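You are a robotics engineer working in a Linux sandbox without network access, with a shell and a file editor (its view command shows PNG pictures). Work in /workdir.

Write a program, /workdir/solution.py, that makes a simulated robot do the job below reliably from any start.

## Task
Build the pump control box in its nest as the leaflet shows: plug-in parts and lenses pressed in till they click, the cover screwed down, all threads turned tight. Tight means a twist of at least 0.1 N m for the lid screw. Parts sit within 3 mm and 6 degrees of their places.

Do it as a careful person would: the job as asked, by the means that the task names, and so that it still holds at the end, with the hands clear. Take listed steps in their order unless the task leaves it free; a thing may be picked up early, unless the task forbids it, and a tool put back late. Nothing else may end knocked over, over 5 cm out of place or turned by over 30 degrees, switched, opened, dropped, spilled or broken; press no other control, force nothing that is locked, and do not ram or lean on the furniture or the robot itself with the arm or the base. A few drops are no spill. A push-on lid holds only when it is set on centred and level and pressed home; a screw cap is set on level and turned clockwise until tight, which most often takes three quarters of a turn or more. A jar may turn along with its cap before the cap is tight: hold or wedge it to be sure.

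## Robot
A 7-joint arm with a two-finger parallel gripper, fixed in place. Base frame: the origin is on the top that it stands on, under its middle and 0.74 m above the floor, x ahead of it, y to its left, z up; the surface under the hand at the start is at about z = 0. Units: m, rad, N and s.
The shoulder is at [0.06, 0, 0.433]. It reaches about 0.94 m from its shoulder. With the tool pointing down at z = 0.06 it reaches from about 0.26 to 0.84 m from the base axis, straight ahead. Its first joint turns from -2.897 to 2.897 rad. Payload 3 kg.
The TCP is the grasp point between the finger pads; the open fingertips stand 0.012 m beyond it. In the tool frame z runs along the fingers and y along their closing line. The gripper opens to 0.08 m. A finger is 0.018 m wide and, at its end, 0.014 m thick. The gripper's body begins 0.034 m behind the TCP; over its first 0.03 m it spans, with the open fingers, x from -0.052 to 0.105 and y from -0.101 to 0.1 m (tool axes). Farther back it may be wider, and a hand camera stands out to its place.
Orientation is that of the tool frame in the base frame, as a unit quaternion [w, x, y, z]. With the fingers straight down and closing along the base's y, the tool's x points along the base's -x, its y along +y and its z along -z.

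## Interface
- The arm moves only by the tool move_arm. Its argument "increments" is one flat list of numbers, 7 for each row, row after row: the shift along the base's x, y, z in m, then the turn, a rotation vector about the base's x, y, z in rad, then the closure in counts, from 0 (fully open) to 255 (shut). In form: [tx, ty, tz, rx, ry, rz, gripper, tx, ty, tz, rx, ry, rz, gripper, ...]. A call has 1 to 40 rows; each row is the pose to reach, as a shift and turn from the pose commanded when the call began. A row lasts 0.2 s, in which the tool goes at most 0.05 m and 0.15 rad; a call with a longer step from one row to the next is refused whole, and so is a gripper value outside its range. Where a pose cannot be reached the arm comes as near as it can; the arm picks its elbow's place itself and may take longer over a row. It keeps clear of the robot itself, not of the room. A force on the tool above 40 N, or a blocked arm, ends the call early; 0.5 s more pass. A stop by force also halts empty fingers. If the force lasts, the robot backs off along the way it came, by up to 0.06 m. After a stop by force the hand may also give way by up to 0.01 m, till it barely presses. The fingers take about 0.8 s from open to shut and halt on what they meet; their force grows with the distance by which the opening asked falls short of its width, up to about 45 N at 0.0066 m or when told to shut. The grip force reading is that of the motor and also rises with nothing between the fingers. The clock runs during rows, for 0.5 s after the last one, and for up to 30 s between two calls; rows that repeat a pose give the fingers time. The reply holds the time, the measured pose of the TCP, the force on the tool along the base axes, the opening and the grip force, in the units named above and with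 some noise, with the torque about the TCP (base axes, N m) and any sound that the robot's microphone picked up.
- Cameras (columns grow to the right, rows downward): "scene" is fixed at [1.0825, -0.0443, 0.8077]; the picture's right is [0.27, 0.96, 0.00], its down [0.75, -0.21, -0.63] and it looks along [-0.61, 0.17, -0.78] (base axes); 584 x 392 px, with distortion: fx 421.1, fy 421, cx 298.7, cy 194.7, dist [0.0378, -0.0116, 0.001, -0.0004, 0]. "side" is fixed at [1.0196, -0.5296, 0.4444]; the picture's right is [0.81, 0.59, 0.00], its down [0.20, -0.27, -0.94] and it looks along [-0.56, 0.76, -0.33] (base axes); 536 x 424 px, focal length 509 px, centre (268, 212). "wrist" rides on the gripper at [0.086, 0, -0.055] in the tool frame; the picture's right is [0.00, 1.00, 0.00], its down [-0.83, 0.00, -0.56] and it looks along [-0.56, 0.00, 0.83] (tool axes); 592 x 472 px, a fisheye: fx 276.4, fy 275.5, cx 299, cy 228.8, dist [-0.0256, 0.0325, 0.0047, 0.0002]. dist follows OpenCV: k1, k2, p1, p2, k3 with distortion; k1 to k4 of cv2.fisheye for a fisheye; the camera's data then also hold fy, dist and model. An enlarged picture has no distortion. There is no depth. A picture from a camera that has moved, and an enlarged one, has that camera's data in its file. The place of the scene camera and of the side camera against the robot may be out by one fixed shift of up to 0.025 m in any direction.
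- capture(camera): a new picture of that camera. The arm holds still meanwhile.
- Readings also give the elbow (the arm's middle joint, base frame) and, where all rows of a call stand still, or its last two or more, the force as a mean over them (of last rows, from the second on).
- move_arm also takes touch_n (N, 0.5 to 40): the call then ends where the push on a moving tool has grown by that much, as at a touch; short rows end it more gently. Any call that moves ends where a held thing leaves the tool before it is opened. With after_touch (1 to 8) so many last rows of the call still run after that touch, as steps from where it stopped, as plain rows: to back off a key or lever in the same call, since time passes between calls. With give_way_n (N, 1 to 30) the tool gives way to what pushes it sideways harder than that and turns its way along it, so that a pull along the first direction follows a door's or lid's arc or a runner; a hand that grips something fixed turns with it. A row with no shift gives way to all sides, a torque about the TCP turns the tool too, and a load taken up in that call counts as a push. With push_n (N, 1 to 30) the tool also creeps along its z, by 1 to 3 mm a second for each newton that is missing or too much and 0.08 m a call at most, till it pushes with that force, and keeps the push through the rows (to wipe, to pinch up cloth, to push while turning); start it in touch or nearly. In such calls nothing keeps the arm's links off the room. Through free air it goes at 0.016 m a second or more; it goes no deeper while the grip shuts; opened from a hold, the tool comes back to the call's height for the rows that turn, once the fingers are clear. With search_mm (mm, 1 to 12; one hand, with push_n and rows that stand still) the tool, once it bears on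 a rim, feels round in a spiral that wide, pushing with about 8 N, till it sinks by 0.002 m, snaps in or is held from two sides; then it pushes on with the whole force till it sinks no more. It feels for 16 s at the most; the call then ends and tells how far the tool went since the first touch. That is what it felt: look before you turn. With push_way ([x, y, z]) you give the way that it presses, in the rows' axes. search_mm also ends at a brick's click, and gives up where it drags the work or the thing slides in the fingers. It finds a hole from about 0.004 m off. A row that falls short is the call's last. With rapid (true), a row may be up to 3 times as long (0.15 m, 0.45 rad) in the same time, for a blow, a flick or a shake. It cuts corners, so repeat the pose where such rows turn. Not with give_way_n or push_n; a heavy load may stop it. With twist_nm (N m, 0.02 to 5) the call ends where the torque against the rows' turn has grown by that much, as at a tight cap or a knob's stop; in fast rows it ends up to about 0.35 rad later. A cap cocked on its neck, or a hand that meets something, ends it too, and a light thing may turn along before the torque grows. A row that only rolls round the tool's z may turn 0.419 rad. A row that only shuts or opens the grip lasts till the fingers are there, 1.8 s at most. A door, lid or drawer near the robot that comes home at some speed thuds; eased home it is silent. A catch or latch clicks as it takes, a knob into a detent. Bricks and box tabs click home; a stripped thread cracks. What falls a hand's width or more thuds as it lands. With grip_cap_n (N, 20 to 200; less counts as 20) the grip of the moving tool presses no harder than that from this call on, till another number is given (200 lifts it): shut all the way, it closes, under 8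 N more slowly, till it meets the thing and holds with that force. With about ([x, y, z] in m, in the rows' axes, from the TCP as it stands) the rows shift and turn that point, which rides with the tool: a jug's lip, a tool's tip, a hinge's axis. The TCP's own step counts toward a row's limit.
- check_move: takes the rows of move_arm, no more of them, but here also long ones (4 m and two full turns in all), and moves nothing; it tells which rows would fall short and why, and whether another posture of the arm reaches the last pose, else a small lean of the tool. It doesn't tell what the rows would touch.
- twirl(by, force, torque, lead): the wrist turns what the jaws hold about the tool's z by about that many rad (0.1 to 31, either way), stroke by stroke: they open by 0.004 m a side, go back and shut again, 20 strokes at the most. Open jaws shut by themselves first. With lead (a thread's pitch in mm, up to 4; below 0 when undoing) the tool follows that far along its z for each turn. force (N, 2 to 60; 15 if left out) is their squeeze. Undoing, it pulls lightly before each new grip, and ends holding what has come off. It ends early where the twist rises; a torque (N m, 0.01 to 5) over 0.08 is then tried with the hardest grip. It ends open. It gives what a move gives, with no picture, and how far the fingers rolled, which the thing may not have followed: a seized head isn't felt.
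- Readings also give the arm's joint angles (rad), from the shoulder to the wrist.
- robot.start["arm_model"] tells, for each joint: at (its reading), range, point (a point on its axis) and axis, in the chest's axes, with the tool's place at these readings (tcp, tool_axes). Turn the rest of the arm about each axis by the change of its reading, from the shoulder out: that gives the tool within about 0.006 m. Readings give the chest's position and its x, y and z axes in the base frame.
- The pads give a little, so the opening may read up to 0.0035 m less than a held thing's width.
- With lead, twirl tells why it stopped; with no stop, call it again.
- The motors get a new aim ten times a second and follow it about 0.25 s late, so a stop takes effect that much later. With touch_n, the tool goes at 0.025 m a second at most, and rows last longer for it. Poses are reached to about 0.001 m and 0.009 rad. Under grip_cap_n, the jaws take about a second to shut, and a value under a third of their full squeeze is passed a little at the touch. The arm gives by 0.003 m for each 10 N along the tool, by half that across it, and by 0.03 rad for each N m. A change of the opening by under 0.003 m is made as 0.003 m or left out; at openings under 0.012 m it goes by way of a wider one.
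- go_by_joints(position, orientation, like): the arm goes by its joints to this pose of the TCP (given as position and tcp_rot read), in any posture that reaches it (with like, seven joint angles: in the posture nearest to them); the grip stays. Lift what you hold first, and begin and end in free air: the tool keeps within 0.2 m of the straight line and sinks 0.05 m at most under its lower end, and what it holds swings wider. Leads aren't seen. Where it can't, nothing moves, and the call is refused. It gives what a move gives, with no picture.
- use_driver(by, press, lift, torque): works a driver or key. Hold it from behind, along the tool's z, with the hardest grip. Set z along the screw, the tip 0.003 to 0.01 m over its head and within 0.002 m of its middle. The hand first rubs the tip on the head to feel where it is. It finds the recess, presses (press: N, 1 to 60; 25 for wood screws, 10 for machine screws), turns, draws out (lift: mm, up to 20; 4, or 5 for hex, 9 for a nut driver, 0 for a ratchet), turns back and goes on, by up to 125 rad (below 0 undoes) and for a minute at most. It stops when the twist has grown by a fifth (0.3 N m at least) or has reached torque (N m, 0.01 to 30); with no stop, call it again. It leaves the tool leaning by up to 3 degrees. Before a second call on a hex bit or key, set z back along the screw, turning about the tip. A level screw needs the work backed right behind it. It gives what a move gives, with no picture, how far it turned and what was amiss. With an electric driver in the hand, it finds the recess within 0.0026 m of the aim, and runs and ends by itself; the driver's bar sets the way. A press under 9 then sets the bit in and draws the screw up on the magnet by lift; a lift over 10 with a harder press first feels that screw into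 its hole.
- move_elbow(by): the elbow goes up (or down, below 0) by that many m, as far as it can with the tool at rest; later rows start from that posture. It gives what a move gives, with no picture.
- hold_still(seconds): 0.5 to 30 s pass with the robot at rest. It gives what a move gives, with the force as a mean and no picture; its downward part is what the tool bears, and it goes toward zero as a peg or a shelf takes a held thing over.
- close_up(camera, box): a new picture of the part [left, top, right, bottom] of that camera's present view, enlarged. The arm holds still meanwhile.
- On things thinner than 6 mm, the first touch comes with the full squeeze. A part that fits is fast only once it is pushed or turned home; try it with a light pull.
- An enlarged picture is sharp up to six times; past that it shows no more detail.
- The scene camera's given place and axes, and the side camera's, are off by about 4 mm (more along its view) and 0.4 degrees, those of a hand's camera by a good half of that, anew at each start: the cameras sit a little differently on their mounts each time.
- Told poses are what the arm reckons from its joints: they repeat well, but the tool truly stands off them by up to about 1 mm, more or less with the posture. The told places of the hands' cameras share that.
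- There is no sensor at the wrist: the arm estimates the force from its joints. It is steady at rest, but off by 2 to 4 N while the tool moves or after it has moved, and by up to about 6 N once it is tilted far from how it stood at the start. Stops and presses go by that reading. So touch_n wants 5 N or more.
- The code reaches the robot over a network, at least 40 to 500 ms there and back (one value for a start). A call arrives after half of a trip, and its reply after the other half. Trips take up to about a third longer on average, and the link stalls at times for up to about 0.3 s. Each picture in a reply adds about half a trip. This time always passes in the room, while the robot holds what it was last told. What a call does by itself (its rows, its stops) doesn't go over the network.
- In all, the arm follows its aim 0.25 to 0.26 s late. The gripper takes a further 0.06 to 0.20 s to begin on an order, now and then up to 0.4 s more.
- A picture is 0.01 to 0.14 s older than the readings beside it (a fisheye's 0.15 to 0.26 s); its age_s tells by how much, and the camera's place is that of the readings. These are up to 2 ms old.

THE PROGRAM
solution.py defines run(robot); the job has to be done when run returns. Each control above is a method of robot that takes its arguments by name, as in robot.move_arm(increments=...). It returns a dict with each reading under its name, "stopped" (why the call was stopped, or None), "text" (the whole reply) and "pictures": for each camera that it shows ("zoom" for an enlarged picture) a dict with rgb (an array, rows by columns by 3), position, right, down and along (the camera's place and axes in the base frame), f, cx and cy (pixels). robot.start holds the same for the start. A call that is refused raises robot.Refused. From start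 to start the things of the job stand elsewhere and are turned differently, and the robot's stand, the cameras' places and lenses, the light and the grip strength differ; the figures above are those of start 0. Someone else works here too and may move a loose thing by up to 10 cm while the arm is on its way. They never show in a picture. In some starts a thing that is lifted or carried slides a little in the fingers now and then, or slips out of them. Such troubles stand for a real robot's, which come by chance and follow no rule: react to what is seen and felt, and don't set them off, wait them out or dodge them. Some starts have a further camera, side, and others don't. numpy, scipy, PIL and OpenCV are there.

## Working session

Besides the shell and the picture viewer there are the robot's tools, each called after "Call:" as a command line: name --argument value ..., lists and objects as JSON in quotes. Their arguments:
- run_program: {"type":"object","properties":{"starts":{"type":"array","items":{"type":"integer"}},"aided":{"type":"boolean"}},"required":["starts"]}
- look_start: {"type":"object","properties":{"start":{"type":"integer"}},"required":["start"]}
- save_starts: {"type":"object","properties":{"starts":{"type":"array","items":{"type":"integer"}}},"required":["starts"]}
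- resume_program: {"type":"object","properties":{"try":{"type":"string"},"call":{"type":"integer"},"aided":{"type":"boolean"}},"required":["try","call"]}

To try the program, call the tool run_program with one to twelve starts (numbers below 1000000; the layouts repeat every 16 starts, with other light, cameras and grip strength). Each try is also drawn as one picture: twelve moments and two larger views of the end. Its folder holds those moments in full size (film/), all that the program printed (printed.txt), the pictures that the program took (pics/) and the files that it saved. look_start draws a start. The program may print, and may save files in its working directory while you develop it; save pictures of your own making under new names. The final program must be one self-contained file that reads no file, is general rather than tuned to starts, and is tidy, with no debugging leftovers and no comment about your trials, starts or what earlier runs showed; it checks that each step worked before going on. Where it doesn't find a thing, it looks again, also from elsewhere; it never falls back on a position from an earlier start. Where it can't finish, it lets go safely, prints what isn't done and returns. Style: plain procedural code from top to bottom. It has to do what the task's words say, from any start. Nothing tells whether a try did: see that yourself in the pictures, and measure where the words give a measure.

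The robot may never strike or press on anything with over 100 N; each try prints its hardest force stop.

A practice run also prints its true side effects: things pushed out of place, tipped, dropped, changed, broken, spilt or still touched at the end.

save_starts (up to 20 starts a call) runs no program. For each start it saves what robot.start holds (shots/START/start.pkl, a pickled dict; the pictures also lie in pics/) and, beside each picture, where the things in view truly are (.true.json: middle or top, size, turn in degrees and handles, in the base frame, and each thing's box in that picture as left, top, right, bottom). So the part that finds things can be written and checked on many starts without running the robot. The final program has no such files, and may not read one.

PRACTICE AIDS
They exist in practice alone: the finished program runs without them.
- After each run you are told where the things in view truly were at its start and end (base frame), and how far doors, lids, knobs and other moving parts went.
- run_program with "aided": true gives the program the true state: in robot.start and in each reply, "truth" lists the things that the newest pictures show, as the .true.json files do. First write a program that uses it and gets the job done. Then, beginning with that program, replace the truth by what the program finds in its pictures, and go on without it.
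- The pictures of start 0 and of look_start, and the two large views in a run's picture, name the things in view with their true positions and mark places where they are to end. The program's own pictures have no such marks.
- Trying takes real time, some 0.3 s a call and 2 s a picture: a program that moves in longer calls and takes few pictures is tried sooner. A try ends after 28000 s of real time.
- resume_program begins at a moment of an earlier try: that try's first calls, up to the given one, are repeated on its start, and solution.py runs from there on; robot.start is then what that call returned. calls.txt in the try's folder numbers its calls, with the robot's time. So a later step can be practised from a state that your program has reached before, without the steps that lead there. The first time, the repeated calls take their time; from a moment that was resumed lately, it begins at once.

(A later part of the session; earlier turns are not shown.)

```bash
cd /workdir; ls; wc -l src/*.py; cat src/a_core.py src/b_shapes.py src/c_arm.py
```

```text
__pycache__
all_truth.txt
data
dev
pics
runs
shots
solution.py
src
start0
  100 src/a_core.py
  172 src/b_shapes.py
  105 src/c_arm.py
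   53 src/d_cam.py
  200 src/e_fit.py
  160 src/f_world.py
  235 src/g_plan.py
  421 src/h_job.py
 1446 total
"""Builds the pump control box in its nest, in the order of the leaflet.

Lengths are in mm, angles in rad, and a pose is a 4 x 4 matrix in the robot's base frame.
A thing's own frame lies in the middle of its underside, x along its long side.
"""
import contextlib
import itertools
import re
from types import SimpleNamespace

import cv2
import numpy as np
from numpy.linalg import inv, norm
from scipy.spatial.transform import Rotation

cell = SimpleNamespace()    # all that is known about the robot and the bench


# ---------------------------------------------------------------- poses

X, Y, Z = np.eye(3)
DOWN = np.diag([-1.0, 1.0, -1.0])


def rot(vector):
    return cv2.Rodrigues(np.asarray(vector, float))[0]


def rotvec(R):
    return Rotation.from_matrix(R).as_rotvec()


def frame(place, R=np.eye(3)):
    T = np.eye(4)
    T[:3, :3], T[:3, 3] = R, place
    return T


def at(x, y, z=0.0, yaw=0.0):
    return frame((x, y, z), rot(yaw * Z))


def shifted(T, shift):
    return frame(T[:3, 3] + shift, T[:3, :3])


def apply(T, points):
    return np.asarray(points, float) @ T[:3, :3].T + T[:3, 3]


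def unit(v):
    return v / (norm(v, axis=-1, keepdims=True) + 1e-12)


def wrap(angle):
    return (angle + np.pi) % (2 * np.pi) - np.pi


def heading(v):
    return np.arctan2(v[1], v[0])


def toward(angle):
    return np.array([np.cos(angle), np.sin(angle), 0.0])


def angle_between(a, b):
    return np.arctan2(norm(np.cross(a, b)), a @ b)


def swing(a, b):
    """The shortest turn from direction a to direction b, as a rotation vector."""
    return unit(np.cross(a, b)) * angle_between(a, b)


def hand(place, yaw, pitch=0.0):
    """A tool pose whose camera looks toward yaw; a positive pitch raises the camera."""
    return frame(place, rot(yaw * Z) @ rot(pitch * Y) @ DOWN)


def bearing(place):
    return heading(place - cell.shoulder)


def wrist_roll(T):
    """The tool's turn against the arm's plane, in the range of the last joint, and its lean."""
    lean = swing(-Z, T[:3, 2])
    yaw = heading(-(rot(-lean) @ T[:3, 0]))
    return wrap(yaw - bearing(T[:3, 3]) - 0.78) + 0.78, lean


def glide(A, B, step, turn_step=0.13):
    """Evenly spaced tool poses from A (left out) to B."""
    (roll_a, lean_a), (roll_b, lean_b) = wrist_roll(A), wrist_roll(B)
    a, b = A[:3, 3], B[:3, 3]
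    turn = roll_b - roll_a + wrap(bearing(b) - bearing(a))
    n = int(np.ceil(max(norm(b - a) / step, np.hypot(turn, norm(lean_b - lean_a)) / turn_step, 1)))
    return [frame(a + t * (b - a), rot(lean_a + t * (lean_b - lean_a))
                  @ rot((bearing(a) + roll_a + t * turn) * Z) @ DOWN)
            for t in np.arange(1, n + 1) / n]


# ---------------------------------------------------------------- shapes

def block(x, y, low, high, length, width, corner=0.0, edge=0.0):
    """An upright block: its middle, its half sizes, the radius of its corners and of its edges."""
    return [x, y, (low + high) / 2, length / 2, width / 2, (high - low) / 2, max(corner, edge), edge]


def drum(x, y, low, high, diameter, edge=0.0):
    return block(x, y, low, high, diameter, diameter, diameter / 2, edge)


def girdle(half_x, half_y, corner, spacing):
    """Points round a rounded rectangle, and the outward direction at each."""
    a, b = half_x - corner, half_y - corner
    ends = np.cumsum([0, 2 * b, np.pi / 2 * corner, 2 * a, np.pi / 2 * corner])
    count = max(4, int(ends[-1] / spacing))
    along = (np.arange(count) + 0.5) / count * ends[-1]
    turn = np.interp(along, ends, np.array([0, 0, 1, 1, 2]) * np.pi / 2)
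    out = np.c_[np.cos(turn), np.sin(turn), 0 * turn]
    points = corner * out + np.c_[np.interp(along, ends, [a, a, a, -a, -a]),
                                  np.interp(along, ends, [-b, b, b, b, b]), 0 * turn]
    return np.r_[points, -points], np.r_[out, -out]


def edges_of(solid, owner, spacing):
    """Rows of: point on the core, normals of the two faces that meet there, direction, radius, owner."""
    middle, (hx, hy, hz), corner, edge = np.array(solid[:3]), solid[3:6], solid[6], solid[7]
    points, outs = girdle(hx - edge, hy - edge, corner - edge, min(spacing, (hx + hy) / 3))
    if hz == 0:
        return [[*(middle + p), *Z, *-Z, *np.cross(Z, out), 0, -1] for p, out in zip(points, outs)]
    rows = [[*(middle + p + up * (hz - edge) * Z), *(up * Z), *out, *np.cross(Z, out), edge, owner]
            for up in (-1, 1) for p, out in zip(points, outs)]
    heights = np.arange(edge - hz + min(spacing / 2, hz - edge), hz - edge, spacing)
    return rows + [[*(middle + [i * (hx - corner), j * (hy - corner), z]), *(i * X), *(j * Y), *Z, corner, owner]
                   for i in (-1, 1) for j in (-1, 1) for z in heights]


def skin_of(solids, spacing):
    """Points on the sides and the underside of solids."""
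    points = []
    for solid in solids:
        ring = girdle(solid[3], solid[4], solid[6], spacing)[0]
        heights = np.linspace(-solid[5], solid[5], 2 + int(2 * solid[5] / spacing))
        points += [ring + solid[:3] + z * Z for z in heights] + [ring / 2 + solid[:3] - solid[5] * Z]
    return np.vstack(points)


def shape(solids, colour, marks=(), extras=(), signs=(), repeat=2 * np.pi, rolls=(), **handling):
    """Solids and flat marks are matched in pictures, extras only take up room, signs are coloured spots.

    repeat is the turn after which it looks the same; rolls are the turns that lay it down;
    patch is the least area of its colour, which may have gaps of some width.
    handling: the solid to take it by, how far the fingers may overlap that and how hard they
    may squeeze, the depth of its seat, how far the hand may lean there, and whether it clicks.
    """
    solids = np.array(solids, float)
    low, high = (solids[:, :3] - solids[:, 3:6]).min(0), (solids[:, :3] + solids[:, 3:6]).max(0)
    radius, middle = norm(high - low) / 2, (low + high) / 2
    edges = [row for owner, solid in enumerate([*solids, *marks]) for row in edges_of(solid, owner, radius / 16)]
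    skin = skin_of(solids, radius / 10)
    rests = [frame(-(R @ middle) * [1, 1, 0] - (skin @ R[2]).min() * Z, R)
             for R in map(rot, np.radians([(0, 0, 0), *rolls]))]
    return SimpleNamespace(solids=np.array([*solids, *extras], float), matched=len(solids), edges=np.array(edges),
                           skin=skin, size=high - low, middle=middle, radius=radius, colour=colour,
                           signs=signs or [(colour, middle + 0.7 * (skin[::7] - middle))], repeat=repeat, rests=rests,
                           **{"patch": 0.15 * radius ** 2, "gaps": 0.3 * radius, "handle": 0, "clicks": False,
                              "squeeze": 200, "lean": 0.02, **handling})


def plug(length, width, height, colour):
    return shape([block(0, 0, 8, height, length, width, edge=1.0), block(0, 0, 0, 8, length - 3, width - 3)], colour,
                 repeat=np.pi, rolls=[(90, 0, 0), (0, 90, 0), (180, 0, 0)], overlaps=(14, 10, 7, 5), entry=9, clicks=True)


def lens(colour):
    return shape([drum(0, 0, 6, 20, 16.8, edge=4), drum(0, 0, 0, 6, 12)], colour,
                 repeat=0, rolls=[(90, 0, 0), (180, 0, 0)], overlaps=(12, 9), entry=6, clicks=True)


def streak(x0, x1, y, z):
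    return np.linspace((x0, y, z), (x1, y, z), 9)


SHAPES = {
    "mains plug": plug(26, 12, 25, "orange"),
    "motor plug": plug(33, 12, 25, "green"),
    "sensor plug": plug(19, 12, 25, "grey"),
    "fuse": plug(28, 10, 24, "red"),
    "module": plug(35, 8, 32, "yellow"),
    "relay": plug(29, 17, 36, "blue"),
    "capacitor": shape([drum(0, 0, 8, 43, 28, edge=1.0), drum(0, 0, 0, 8, 23)], "grey",
                       repeat=0, rolls=[(90, 0, 0), (180, 0, 0)], overlaps=(14, 10, 7), entry=9, clicks=True),
    "grommet": shape([block(0, 0, 0, 18, 20.5, 10.9), *(block(0, y, 0, 18, 26, 3.55) for y in (-3.73, 3.73))], "black",
                     repeat=np.pi, rolls=[(90, 0, 0), (0, 90, 0)], overlaps=(12, 8, 5), squeeze=20, entry=18, lean=0.36),
    "green lens": lens("green"),
    "red lens": lens("red"),
    "screw": shape([drum(0, 0, 20, 24, 10.8, edge=0.8), drum(0, 0, 0, 20, 6)], "grey",
                   repeat=0, rolls=[(83, 0, 0), (180, 0, 0)], overlaps=(3.6,), entry=16, lean=1.1),
}

THREAD = 4      # how far a screw goes down on its thread

SOCKETS = [("relay", 46, 34), ("capacitor", -46, 32), ("module", 0, 36), ("fuse", -46, -4), ("fuse", 46, -4),
           ("sensor plug", 46, -40), ("motor plug", 0, -40), ("mains plug", -46, -40)]

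SHAPES["board"] = shape(
    [block(0, 0, 0, 2, 150, 114, corner=3), block(0, -4, 2, 28, 28, 20),
     *(block(x, y, 2, 11, *(SHAPES[kind].size[:2] + 2.6), corner=15.3 * (kind == "capacitor")) for kind, x, y in SOCKETS)],
    "green", marks=[drum(x, y, 2, 2, 6) for x in (-68, 68) for y in (-50, 50)],
    signs=[("green", np.r_[streak(-60, 60, 53, 2), streak(-60, 60, -53, 2), streak(-70, 70, 14, 2)]),
           ("yellow", np.r_[streak(-16, 16, 31.7, 10), streak(-16, 16, 40.3, 10)])],
    handle=1, overlaps=(14, 10), entry=8, lean=0.36)

SHAPES["cover"] = shape(
    [block(0, 0, 0, 42, 200, 152, corner=5, edge=2), block(0, 0, 42, 58, 82, 37, edge=2)], "teal",
    marks=[*(drum(x, 0, 42, 42, 6.4) for x in (-86, 86)), *(drum(x, -48, 42, 42, 12) for x in (-26, 26)),
           block(0, 50, 42, 42, 36.6, 14)],
    signs=[("teal", np.r_[streak(-80, 80, 30, 42), streak(-80, 80, -30, 42)]),
           ("teal", np.r_[streak(-16, 16, -45, 42), streak(-16, 16, -55, 42)]),
           ("lemon", np.r_[streak(-16, 16, 45, 42), streak(-16, 16, 55, 42)])],
    patch=8000, gaps=6, handle=1, overlaps=(13, 10), entry=14, lean=0.36)

SHAPES["base"] = shape(
    [block(0, 0, 10, 14, 200, 152, corner=5), block(0, 74.5, 14, 32, 192, 3),
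     *(block(x, 0, 14, 32, 3, 144) for x in (-98.5, 98.5)),
     *(block(x, -74.5, 14, 32, length, 3) for x, length in ((-76.25, 39.5), (-23, 25), (23, 25), (76.25, 39.5))),
     *(drum(x, 0, 14, 70.7, 12) for x in (-86, 86))], "teal",
    marks=[*(drum(x, 0, 70.7, 70.7, 5.2) for x in (-86, 86)),
           *(drum(x, y, 20, 20, 9.8) for x in (-68, 68) for y in (-42, 58))],
    extras=[block(0, 0, 0, 10, 236, 188), *(block(x, y, 14, 40, 12, 12) for x in (-91, 91) for y in (-67, 67))],
    patch=22000, gaps=6)

SHAPES["strip"] = shape([block(67.5, 0, 0, 8, 167, 32, corner=4), block(112.5, 0, 8, 14, 74, 24, corner=3)], "white",
                        signs=[("green", streak(-3, 3, 0, 18)), ("red", streak(42, 48, 0, 18))], patch=100)
SHAPES["driver"] = shape([block(0, 0, 0, 65, 70, 106)], "black", repeat=np.pi,
                         extras=[drum(0, 0, 65, 125, 36), block(0, 0, 110, 250, 56, 56, corner=12)],
                         signs=[("black", streak(-30, 30, 0, 30)),
                                *(("orange", np.r_[streak(-15, 15, -10, z), streak(-15, 15, 10, z)]) for z in (200, 140))])
SHAPES["leaflet"] = shape([block(0, 0, -1, 0, 422, 303)], "white",
                          signs=[("teal", np.r_[streak(-185, -20, 75, 0), streak(130, 175, -22, 0)]),
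                                 ("teal", np.r_[streak(-180, 190, -92, 0), streak(-160, 190, -125, 0)]),
                                 ("grey", np.vstack([streak(-200, 200, y, 0) for y in (-147, -60, 31, 135)]))])
SHAPES["base"].rests = SHAPES["strip"].rests = [np.eye(4)]
SHAPES["leaflet"].rests = [frame(135 * Z, rot(np.radians(60) * X))]

STAND = np.array([block(-62, 40, 65, 100, 418, 350), block(20, 0, 100, 245, 230, 190, corner=90),
                  drum(60, 0, 100, 520, 120), drum(-200, 150, 0, 900, 120)])


def hand_solids(opening):
    """What of the hand hides things from its camera, in the tool frame."""
    return np.array([block(0, 0, -110, -31, 30, 204),
                     *(block(0, side * (opening / 2 + 7), -7, 12.5, 19, 14) for side in (-1, 1)),
                     *(block(0, side * (opening / 2 + 16), -35, -7, 24, 30) for side in (-1, 1))])


def depth_in(solids, points):
    """The distance of points from the nearest solid, below zero inside it."""
    q = np.abs(points[:, None] - solids[:, :3]) - solids[:, 3:6]
    flat = q[..., :2] + solids[:, 6:7]
    side = norm(np.maximum(flat, 0), axis=-1) + np.minimum(flat.max(-1), 0) - solids[:, 6]
    return (np.hypot(np.maximum(side, 0), np.maximum(q[..., 2], 0)) + np.minimum(np.maximum(side, q[..., 2]), 0)).min(1)


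def blocked(solids, points, eye):
    """For each point and each solid, whether the solid lies between the point and the eye."""
    half = solids[:, 3:6] + 0.03 - 0.12 * solids[:, 6:7] * [1, 1, 0]
    ray = (eye - points + 1e-9)[:, None]
    middle, spread = (solids[:, :3] - points[:, None]) / ray, half / np.abs(ray)
    return np.maximum((middle - spread).max(-1), 0) < np.minimum((middle + spread).min(-1), 1)


# ---------------------------------------------------------------- the arm

class Setback(Exception):
    """A step has not worked out."""


class Impasse(Exception):
    """The job cannot go on."""


def note(reply):
    """Keeps the readings of a reply."""
    if "position" in reply:
        w, x, y, z = reply["tcp_rot"]
        cell.tool = frame(1000 * np.array(reply["position"]), Rotation.from_quat([x, y, z, w]).as_matrix())
        cell.gap = 1000 * reply["finger_gap"]
        cell.force = np.array(reply["contact_force"])
        cell.elbow = 1000 * np.array(reply["elbow"])
    cell.heard += str(reply.get("heard", ""))
    return reply


def rows_for(poses):
    closure = float(np.clip(255 * (1 - cell.opening / 80), 0, 255))
    return [float(v) for T in poses for v in
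            (*(T[:3, 3] - cell.aim[:3, 3]) / 1000, *rotvec(T[:3, :3] @ cell.aim[:3, :3].T), closure)]


def send(poses, **options):
    """Runs the tool through the poses, 0.2 s each; gives the reason of a stop, or None."""
    for first in range(0, len(poses), 22):
        part = poses[first:first + 22]
        moved = norm(part[-1][:3, 3] - cell.aim[:3, 3])
        reply = note(cell.robot.move_arm(increments=rows_for(part), **options))
        cell.aim = part[-1]
        miss = cell.tool[:3, 3] - cell.aim[:3, 3]
        twist = rotvec(cell.tool[:3, :3] @ cell.aim[:3, :3].T)
        if reply["stopped"] or "push_n" in options:
            cell.aim = cell.tool if norm(twist) > 0.015 else shifted(cell.aim, miss)
            return reply["stopped"]
        if moved > 1.5:
            share = 1.0 if norm(miss) > 2 or norm(twist) > 0.03 else 0.4
            turn = rot(share * twist) if moved > 20 else np.eye(3)
            cell.aim = frame(cell.aim[:3, 3] + share * miss, turn @ cell.aim[:3, :3])
    return None


def move(*goals, step=30.0, **options):
    """Moves in straight lines through the goals, step mm in each row, and rests a moment at each."""
    poses, last = [], cell.aim
    for goal in goals:
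        poses += glide(last, goal, step) + [goal]
        last = goal
    stop = send(poses, **options)
    if stop:
        raise Setback(stop)


def roll(angle):
    """Turns the upright tool clockwise about itself."""
    for _ in range(2):
        stop = send([frame(cell.aim[:3, 3], rot(-turn * Z) @ cell.aim[:3, :3]) for turn in np.linspace(0, angle / 2, 7)[1:]])
        if stop:
            raise Setback(stop)


def apart(A, B):
    """How far two tool poses differ, a radian counting as 50 mm."""
    return norm(A[:3, 3] - B[:3, 3]) + 50 * norm(rotvec(A[:3, :3] @ B[:3, :3].T))


def backed(tool, distance):
    return tool @ at(0, 0, -distance)


def settle(goal):
    """Brings the tool exactly over a goal. Small moves up and down shake off the joints' friction."""
    move(goal, step=8)
    for attempt in range(6):
        if norm((cell.tool - goal)[:2, 3]) < 0.35:
            break
        move(shifted(goal, 2 * (1 - attempt % 2) * Z))


def press(force, rounds=7, **options):
    """Creeps down with that force till the tool sinks no more."""
    for _ in range(rounds):
        height = cell.tool[2, 3]
        stop = send([cell.aim] * 9, push_n=force, push_way=[0, 0, -1], **options)
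        if stop or height - cell.tool[2, 3] < 1.5:
            break


def set_fingers(opening, **options):
    cell.opening = opening
    send([cell.aim], **options)


def raise_elbow():
    """Brings the elbow back over the arm when it has drifted to one side."""
    side = toward(bearing(cell.tool[:3, 3] - 207 * cell.tool[:3, 2]) + np.pi / 2)
    if abs((cell.elbow - cell.shoulder) @ side) > 60:
        note(cell.robot.move_elbow(by=0.2))
```

```bash
cd /workdir; cat src/h_job.py
```

```text
# ---------------------------------------------------------------- looking round

# Places to look at, in the nest's frame, and the way to look at each, in degrees.
WIDE_LOOKS = [(0, 200, 90), (-230, 60, 150), (-470, 90, 180), (310, 30, 0), (130, -130, 0), (-230, -130, 180)]
NEAR_LOOKS = [(330, -100, 0), (270, 70, 0), (140, -130, 0), (-200, -140, 180), (-20, -180, 90), (-230, 60, 150),
              (0, 0, 90), (0, 160, 90), (-420, -100, 180), (-470, 120, 180), (470, -130, 0), (450, 150, 0)]


def missing():
    return [thing for thing in cell.things if not thing.sure]


def ring_of_views(height, turns):
    """Pictures of the base from several sides."""
    middle, views = middle_of(cell.base), []
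    for turn in turns:
        yaw = bearing(middle) + turn
        tool = hand(middle * [1, 1, 0] + (95 - 0.3 * height) * toward(yaw) + height * Z, yaw)
        if strain(tool) < 0 and hand_room(tool, cell.opening) > 15:
            travel(tool)
            views.append(enlarge(middle, 135))
    return views


def calibrate(views):
    """Fits the base, either way round, and the camera's place on the hand to the pictures."""
    others = [(STAND, np.eye(4))]
    result = max((fit(views, cell.base.form, cell.base.pose @ at(0, 0, 0, turn), (5, 5, 0.3, 0, 0, 3), (9, 6, 4, 3, 2, 1, 1, 0.6, 0.6),
                      others, eye_slack=(2, 2, 2, 0.1, 0.1, 0.1)) for turn in (0, np.pi)), key=lambda result: result.support)
    cell.base.sure = result.support > 0.6
    if cell.base.sure:
        cell.base.pose, cell.eye = result.pose, result.eye


def find_nest():
    """Sweeps over the bench till something like the base shows, and makes sure from above. Gives those pictures."""
    form, others = cell.base.form, [(STAND, np.eye(4))]
    move(shifted(cell.aim, (380 - cell.aim[2, 3]) * Z))
    for distance, angle in itertools.product((420, 560), np.radians([25, -10, 55, -50, 85])):
        travel(hand(cell.shoulder * [1, 1, 0] + distance * toward(angle) + 380 * Z, angle))
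        view = capture()
        found = [match(view, form, place, 50, form.rests, others) for place in patches(view, cell.base)]
        for result in sorted(found, key=lambda result: -result.support)[:2]:
            cell.base.pose = result.pose
            views = ring_of_views(305, (0.8, -1.5, 3.0))
            if views:
                cell.base.pose = match(views[0], form, result.pose[:3, 3], 30, form.rests, others).pose
                calibrate(views)
            if cell.base.sure:
                return views
            cell.base.pose = None
    raise Impasse("the base is not to be seen")


def look_round(looks, is_sought, radius=None, height=310):
    """Goes from look to look, and again from other sides, till nothing that is sought is missing."""
    for turn, (x, y, facing) in itertools.product((0, 100, -100), looks):
        if not any(map(is_sought, missing())):
            return
        place = apply(cell.base.pose, (x + 0.3 * turn, y, 0))
        if look_at(place, height, heading(cell.base.pose[:3, 0]) + np.radians(facing + turn)):
            scan(enlarge(place, radius) if radius else capture())
    lost = [thing.kind for thing in missing() if is_sought(thing)]
    if lost:
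        raise Impasse("nowhere to be seen: " + ", ".join(lost))


def survey():
    views = find_nest()
    look_round(WIDE_LOOKS, lambda thing: not is_small(thing))
    look_round(NEAR_LOOKS, is_small, radius=150)
    calibrate(views + ring_of_views(130, (3.0, 1.5, 0, -1.5)))
    if not cell.base.sure:
        raise Impasse("the base is not where it was seen")


def find(thing):
    """Looks for a thing round where it was last, from several sides, and then all over the bench."""
    place, facing = middle_of(thing) * [1, 1, 0], heading(-cell.tool[:3, 0])
    for height, radius, turn in ((170, 110, 0), (170, 110, 1.6), (260, 150, 3.2), (170, 110, -1.6)):
        if not thing.sure and look_at(place, height, facing + turn):
            scan(enlarge(place, radius) if is_small(thing) else capture())
    thing.fallen |= not thing.sure
    looks = sorted(NEAR_LOOKS, key=lambda look: norm(apply(cell.base.pose, (*look[:2], 0)) - place))
    look_round(looks, lambda other: other is thing, radius=140 if is_small(thing) else None, height=250)


# ---------------------------------------------------------------- taking and putting

def view_for(thing, place):
    return enlarge(place, 85) if is_small(thing) else capture()


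def shove_out(thing):
    """Pushes a thing out from under the robot's stand, with the fingertips behind its handle."""
    solid = thing.form.solids[thing.form.handle]
    options = []
    for side, flip, pitch, skew in itertools.product((1, -1), (0, np.pi), (0, 0.25, 0.5), (0, 0.3, -0.3)):
        out = side * thing.pose[:3, 1]
        tips = apply(thing.pose, solid[:3]) - (solid[4] + 13) * out - 2 * Z
        tool = backed(hand(tips + 7 * np.sin(pitch) * Z, heading(out) + flip, pitch * np.cos(flip)), 12)
        shift = 45 * toward(heading(out) + skew)
        poses = [backed(tool, HOVER), backed(tool, 25), tool, shifted(tool, shift)]
        room = min(hand_room(T, 40, thing) for T in poses)
        if room > 3 and max(map(strain, poses)) < 0:
            gain = load_room(thing, shifted(thing.pose, shift + 40 * Z))
            options.append((-min(room, 10) - min(gain, 15) + 5 * pitch + 8 * abs(skew), len(options), poses))
    if not options:
        raise Setback("there is no room to take it")
    above, _, tool, end = min(options)[2]
    travel(above, 40)
    move(tool, step=5, touch_n=8)
    thing.pose = shifted(thing.pose, 0.9 * (end - tool)[:3, 3])
    move(end, step=5, touch_n=15)
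    move(shifted(end, 0.1 * (tool - end)[:3, 3]), shifted(end, 0.1 * (tool - end)[:3, 3] + HOVER * Z), step=15)
    thing.sure = False
    find(thing)


def take(thing, host, seats):
    """Picks a thing up after a last look at it. Gives where it is to go."""
    looked_from = None
    for _ in range(8):
        grip, way = choose_grip(thing, host, seats)
        if grip is None and not is_small(thing):
            shove_out(thing)
            continue
        if grip is None:
            raise Setback("there is no room to take it")
        above = backed(grip.tool, HOVER)
        if looked_from is not None and apart(looked_from, above) < 25:
            break
        travel(above, grip.opening)
        view, looked_from = view_for(thing, middle_of(thing)), above
        scan(view)
        thing.sure = thing.sure and (thing.loose or recheck(view, thing) is not False)
        if not thing.sure:
            find(thing)
    else:
        raise Setback("no grip holds good")
    thing.spoilt.append(grip.tool)
    cell.opening = grip.opening
    move(above, step=10)
    move(grip.tool, step=5, touch_n=8)
    if apart(cell.tool, grip.tool) > 3.5:
        raise Setback("the hand does not reach it")
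    miss = apply(inv(grip.tool), cell.tool[:3, 3])
    set_fingers(0, grip_cap_n=thing.form.squeeze)
    if not -4 < cell.gap - grip.width < 2:
        raise Setback("the fingers have not found it")
    thing.spoilt.pop()
    cell.held, cell.grip, cell.width, thing.loose = thing, shifted(grip.hold, -miss * [1, 0, 1]), grip.width, True
    move(above, step=12)
    return way


def is_holding():
    return cell.held is not None and cell.opening == 0 and cell.gap > cell.width - 4


def let_go():
    """Opens the fingers a little and draws the hand back."""
    thing, cell.held = cell.held, None
    thing.pose, thing.seen_from = cell.tool @ cell.grip, np.inf
    set_fingers(release_width(cell.width))
    move(backed(cell.aim, 12), step=4)
    move(backed(cell.aim, HOVER - 12), step=20)


def check_grip(view, thing):
    """Measures whether the thing has slid in the fingers."""
    def measure(start, slack):
        return fit([view], thing.form, view.tool @ start @ cell.grip, slack, (3, 2, 1, 1, 0.6, 0.6),
                   [(hand_solids(view.gap), view.tool)], view.tool[:3, :3])

    kept = measure(np.eye(4), (1, 0.3, 0, 0, 0, 0))
    slid = max((measure(frame(slide * Z, rot(tilt * Y)), (1, 0.3, 2, 0, 0.3, 0))
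                for slide in (0, 3, 7) for tilt in (0, 0.15, -0.15)), key=lambda result: result.support)
    if slid.support > max(kept.support + 0.15, 0.55):
        cell.grip = inv(view.tool) @ slid.pose
    elif kept.support > 0.5:
        cell.grip = (cell.grip + inv(view.tool) @ kept.pose) / 2


def line_up(thing, way):
    """Measures the thing in the fingers and its host below in one picture, and brings it just over its place."""
    view = view_for(thing, apply(cell.tool, 45 * Z))
    check_grip(view, thing)
    result = fit([view], way.host.form, way.host.pose, (0.7, 0.7, 0, 0, 0, 0.4), (2, 1, 0.6, 0.6), screens(view, way.host))
    if result.support > 0.35 and result.shown > 0.15:
        way.host.pose = result.pose
    settle(end_pose(way, cell.grip, thing.form.entry + 3))


def standing_proud(way):
    """How far the thing in the fingers is from the bottom of its place."""
    return cell.tool[2, 3] - end_pose(way, cell.grip)[2, 3]


def feel_in(thing, way):
    """Lowers a thing lightly into its seat, feeling round for the opening if it lands on the rim."""
    rim = way.short + 3 if thing.kind == "screw" else thing.form.entry - 0.8
    if thing.kind == "screw" and way.short:
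        send(glide(cell.aim, end_pose(way, cell.grip, way.short), 2), touch_n=6)
    else:
        press(6)
    if standing_proud(way) > rim and is_holding():
        press(9, rounds=1, search_mm=3)
    if not is_holding():
        raise Setback("it has left the fingers")
    if standing_proud(way) > rim:
        raise Setback("it does not go in")


def set_aside(thing, way):
    """Sets the thing in the fingers down on the bench, for a better grip."""
    tool = end_pose(way, cell.grip)
    travel(shifted(tool, HOVER * Z))
    move(shifted(tool, 9 * Z), step=12)
    if send(glide(cell.aim, shifted(tool, -1.0 * Z), 1.5), touch_n=5):
        send([shifted(cell.aim, 0.7 * Z)])
    let_go()
    up = thing.pose[2, :3]
    rest = max((np.where(up < 0, [-1, -1, 1], 1) * rest[2, :3] for rest in thing.form.rests), key=lambda rest: rest @ up)
    pose = frame(0, thing.pose[:3, :3] @ rot(swing(rest, up)))
    thing.pose = shifted(pose, (middle_of(thing) - apply(pose, thing.form.middle)) * [1, 1, 0] - lowest(thing, pose) * Z)


# ---------------------------------------------------------------- building in

def see_in_seat(thing, seat):
    """Looks, if need be from several sides, how a thing stands in its seat."""
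    middle, facing = apply(seat, thing.form.middle), heading(-cell.tool[:3, 0])
    slack = (0.3, 0.3, 3, 0.2, 0.2, 0.2) if is_small(thing) else (1, 1, 2, 1, 1, 1)
    for turn in (0, 1.6, 3.2, -1.6):
        if turn == 0 or look_at(middle, middle[2] + 60 + thing.form.radius, facing + turn):
            view = view_for(thing, middle)
            result = max((fit([view], thing.form, shifted(seat, lift * Z), slack, (2, 1.5, 1, 0.6, 0.6), screens(view, thing))
                          for lift in (0, 4, 8)), key=lambda result: result.support)
            if result.support > 0.5 and norm(apply(result.pose, thing.form.middle)[:2] - middle[:2]) < 3:
                thing.pose, thing.loose = result.pose, False
                return
    thing.sure, thing.fallen = False, True
    raise Setback("it is not in its seat")


def press_with_fingertips(thing, seat, force, extra=0.0):
    """Presses on top of a thing, and on by extra mm. Gives how far it then stands over its seat."""
    top = apply(seat, thing.form.solids[thing.form.handle][:3] * [1, 1, 0] + (thing.form.size[2] + 12) * Z)
    tools = [hand(top, heading(seat[:3, 0]) + turn * np.pi / 2) for turn in range(4)]
    tool = min((T for T in tools if strain(T) < 0), key=lambda T: apart(T, cell.tool) / 100 - min(hand_room(T, 0, thing), 8))
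    travel(shifted(tool, 40 * Z), 0)
    settle(shifted(tool, (max(thing.pose[2, 3] - seat[2, 3], 0) + 4) * Z))
    press(6)
    if force > 6:
        press(force, rounds=2)
        if extra:
            send([shifted(cell.aim, -extra * Z)] * 4)
        press(4, rounds=1)
    proud = cell.tool[2, 3] - top[2]
    move(shifted(tool, 40 * Z), step=15)
    return proud


def press_home(thing, seat):
    """Presses a thing down till it is level with its seat and, if it is of that kind, has clicked.

    Gives the seat at the height that was felt.
    """
    for extra in (0, 1.0, 1.4):
        proud = press_with_fingertips(thing, seat, 30 if thing.form.clicks else 15, extra * thing.form.clicks)
        if abs(proud) < 2.2 and ("snap" in cell.heard or not thing.form.clicks):
            return shifted(seat, proud * Z)
    see_in_seat(thing, seat)
    raise Setback("it is not home")


def wind(head, strokes):
    """Turns a screw clockwise with the hardest grip, stroke by stroke. The pads slip once it is tight."""
    tool = hand(head, bearing(head) + 3.2)
    travel(shifted(tool, 25 * Z), 19)
    settle(shifted(tool, 9 * Z))
    move(tool, step=2, touch_n=8)
    for _ in range(strokes):
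        set_fingers(0, grip_cap_n=200)
        roll(4.8)
        set_fingers(19)
        roll(-4.8)


def twist_is_felt():
    """Tries the screw between the fingers with a little more than the twist that counts as tight."""
    stop = str(note(cell.robot.twirl(by=3, force=40, torque=0.14, lead=0.1))["stopped"])
    cell.aim, cell.opening = cell.tool, cell.gap
    slipped = re.search(r"at about ([\d.]+) N m", stop)
    return "torque asked" in stop or bool(slipped and float(slipped[1]) > 0.11)


def screw_down(thing, seat):
    """Turns the screw that stands in its hole till it is down and tight, the fingertips just clear of the cover."""
    head = seat[:3, 3] + (thing.form.size[2] - 3.3 + 12) * Z
    for strokes in (6, 3, 3, 3):
        wind(head, strokes)
        tight = twist_is_felt()
        set_fingers(19)
        move(backed(cell.aim, 25), step=8)
        if abs(press_with_fingertips(thing, seat, 6)) < 1.0 and tight:
            wind(head, 2)
            move(backed(cell.aim, 40), step=10)
            return
    see_in_seat(thing, seat)
    raise Setback("it does not come tight")


def set_in(thing, way):
    """Puts the thing in the fingers into its seat and makes sure that it is home."""
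    travel(end_pose(way, cell.grip, HOVER))
    line_up(thing, way)
    seat, cell.heard = way.host.pose @ way.place, ""
    feel_in(thing, way)
    if not way.short:
        if thing.kind != "screw":
            press(14, rounds=2)
        press(3, rounds=1)
    felt = standing_proud(way)
    let_go()
    see_in_seat(thing, seat)
    seen = (apply(thing.pose, thing.form.skin) - apply(seat, thing.form.skin))[:, 2].max()
    if thing.kind == "screw":
        seat = shifted(seat, -THREAD * Z)
        screw_down(thing, seat)
    elif thing.kind != "grommet" or felt > 1.5 or seen > 2.5:
        seat = press_home(thing, seat)
    thing.pose, thing.done = seat, True


def recover():
    """After a setback: frees the hand, and gets clear of the work."""
    thing = cell.held
    if cell.held and not is_holding():
        thing.pose, cell.held = cell.tool @ cell.grip, None
        thing.sure, thing.fallen = False, True
    if not cell.held and cell.opening == 0:
        set_fingers(cell.gap + 5)
    if cell.tool[2, 3] < 150:
        send(glide(cell.aim, backed(cell.aim, 40), 10))
    if cell.held:
        grip = SimpleNamespace(tool=cell.tool, pitch=np.arcsin(cell.tool[2, 0]), hold=cell.grip, width=cell.width)
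        way = best_way(thing, grip, stagings(thing, grip, free_spots(thing), posture(cell.tool @ cell.grip)), 1)
        if not way:
            raise Setback("there is no place to set it down")
        set_aside(thing, way)


def build_in(kind, host, seats):
    """Builds one thing of a kind into one of the free seats, which is then struck off."""
    thing = min((thing for thing in things(kind) if not thing.done),
                key=lambda thing: norm((thing.pose - host.pose @ seats[0])[:3, 3]))
    hindered = False
    for _ in range(12):
        try:
            if hindered:
                recover()
            hindered = False
            if not thing.sure:
                find(thing)
            way = take(thing, host, seats)
            if way.host:
                set_in(thing, way)
                seats[:] = [seat for seat in seats if seat is not way.seat]
                return
            set_aside(thing, way)
        except Setback as trouble:
            print(f"{kind}: {trouble}")
            hindered = True
    raise Impasse(f"the {kind} cannot be built in")


def leaflet_steps():
    """In the leaflet's order: the kind of thing, what it goes into, and its seats there."""
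    base, board, cover = (things(kind)[0] for kind in ("base", "board", "cover"))
    return [("grommet", base, [at(x, -74.5, 14) for x in (-46, 0, 46)]),
            ("board", base, [at(0, 8, 20)]),
            *((kind, board, [at(x, y, 2) for _, x, y in sockets])
              for kind, sockets in itertools.groupby(SOCKETS, lambda socket: socket[0])),
            ("cover", base, [at(0, 0, 32)]),
            ("screw", cover, [at(x, 0, 26) for x in (-86, 86)]),
            ("green lens", cover, [at(-26, -48, 36)]),
            ("red lens", cover, [at(26, -48, 36)])]


def begin(robot):
    picture = robot.start["pictures"]["wrist"]
    cell.robot, cell.heard, cell.held, cell.opening, cell.eye = robot, "", None, 80, np.eye(4)
    note(robot.start)
    cell.aim, cell.mount = cell.tool, inv(cell.tool) @ told_pose(picture)
    cell.shoulder = 1000 * np.array(robot.start["chest position"]) + 60 * X
    cell.lens = view_of(picture)
    pixels = picture["rgb"].reshape(-1, 3).astype(float)
    plain = pixels[(pixels.min(1) > 0.65 * pixels.max(1)) & (pixels.max(1) > 50) & (pixels.max(1) < 245)]
    cell.grey = np.median(plain / plain[:, 1:2], 0)
    cell.things = [new_thing(number, kind) for number, kind in enumerate(KINDS)]
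    cell.base = things("base")[0]


def run(robot):
    begin(robot)
    steps = leaflet_steps()
    try:
        survey()
        for kind, host, seats in steps:
            while seats:
                build_in(kind, host, seats)
        print("The box is built.")
    except (Impasse, Setback, robot.Refused) as trouble:
        print(f"Stopped: {trouble}. Not built in: {', '.join(kind for kind, _, seats in steps for _ in seats)}.")
        with contextlib.suppress(Setback, robot.Refused):
            recover()
    send(glide(cell.aim, shifted(cell.aim, max(200 - cell.aim[2, 3], 0) * Z), 20))
```

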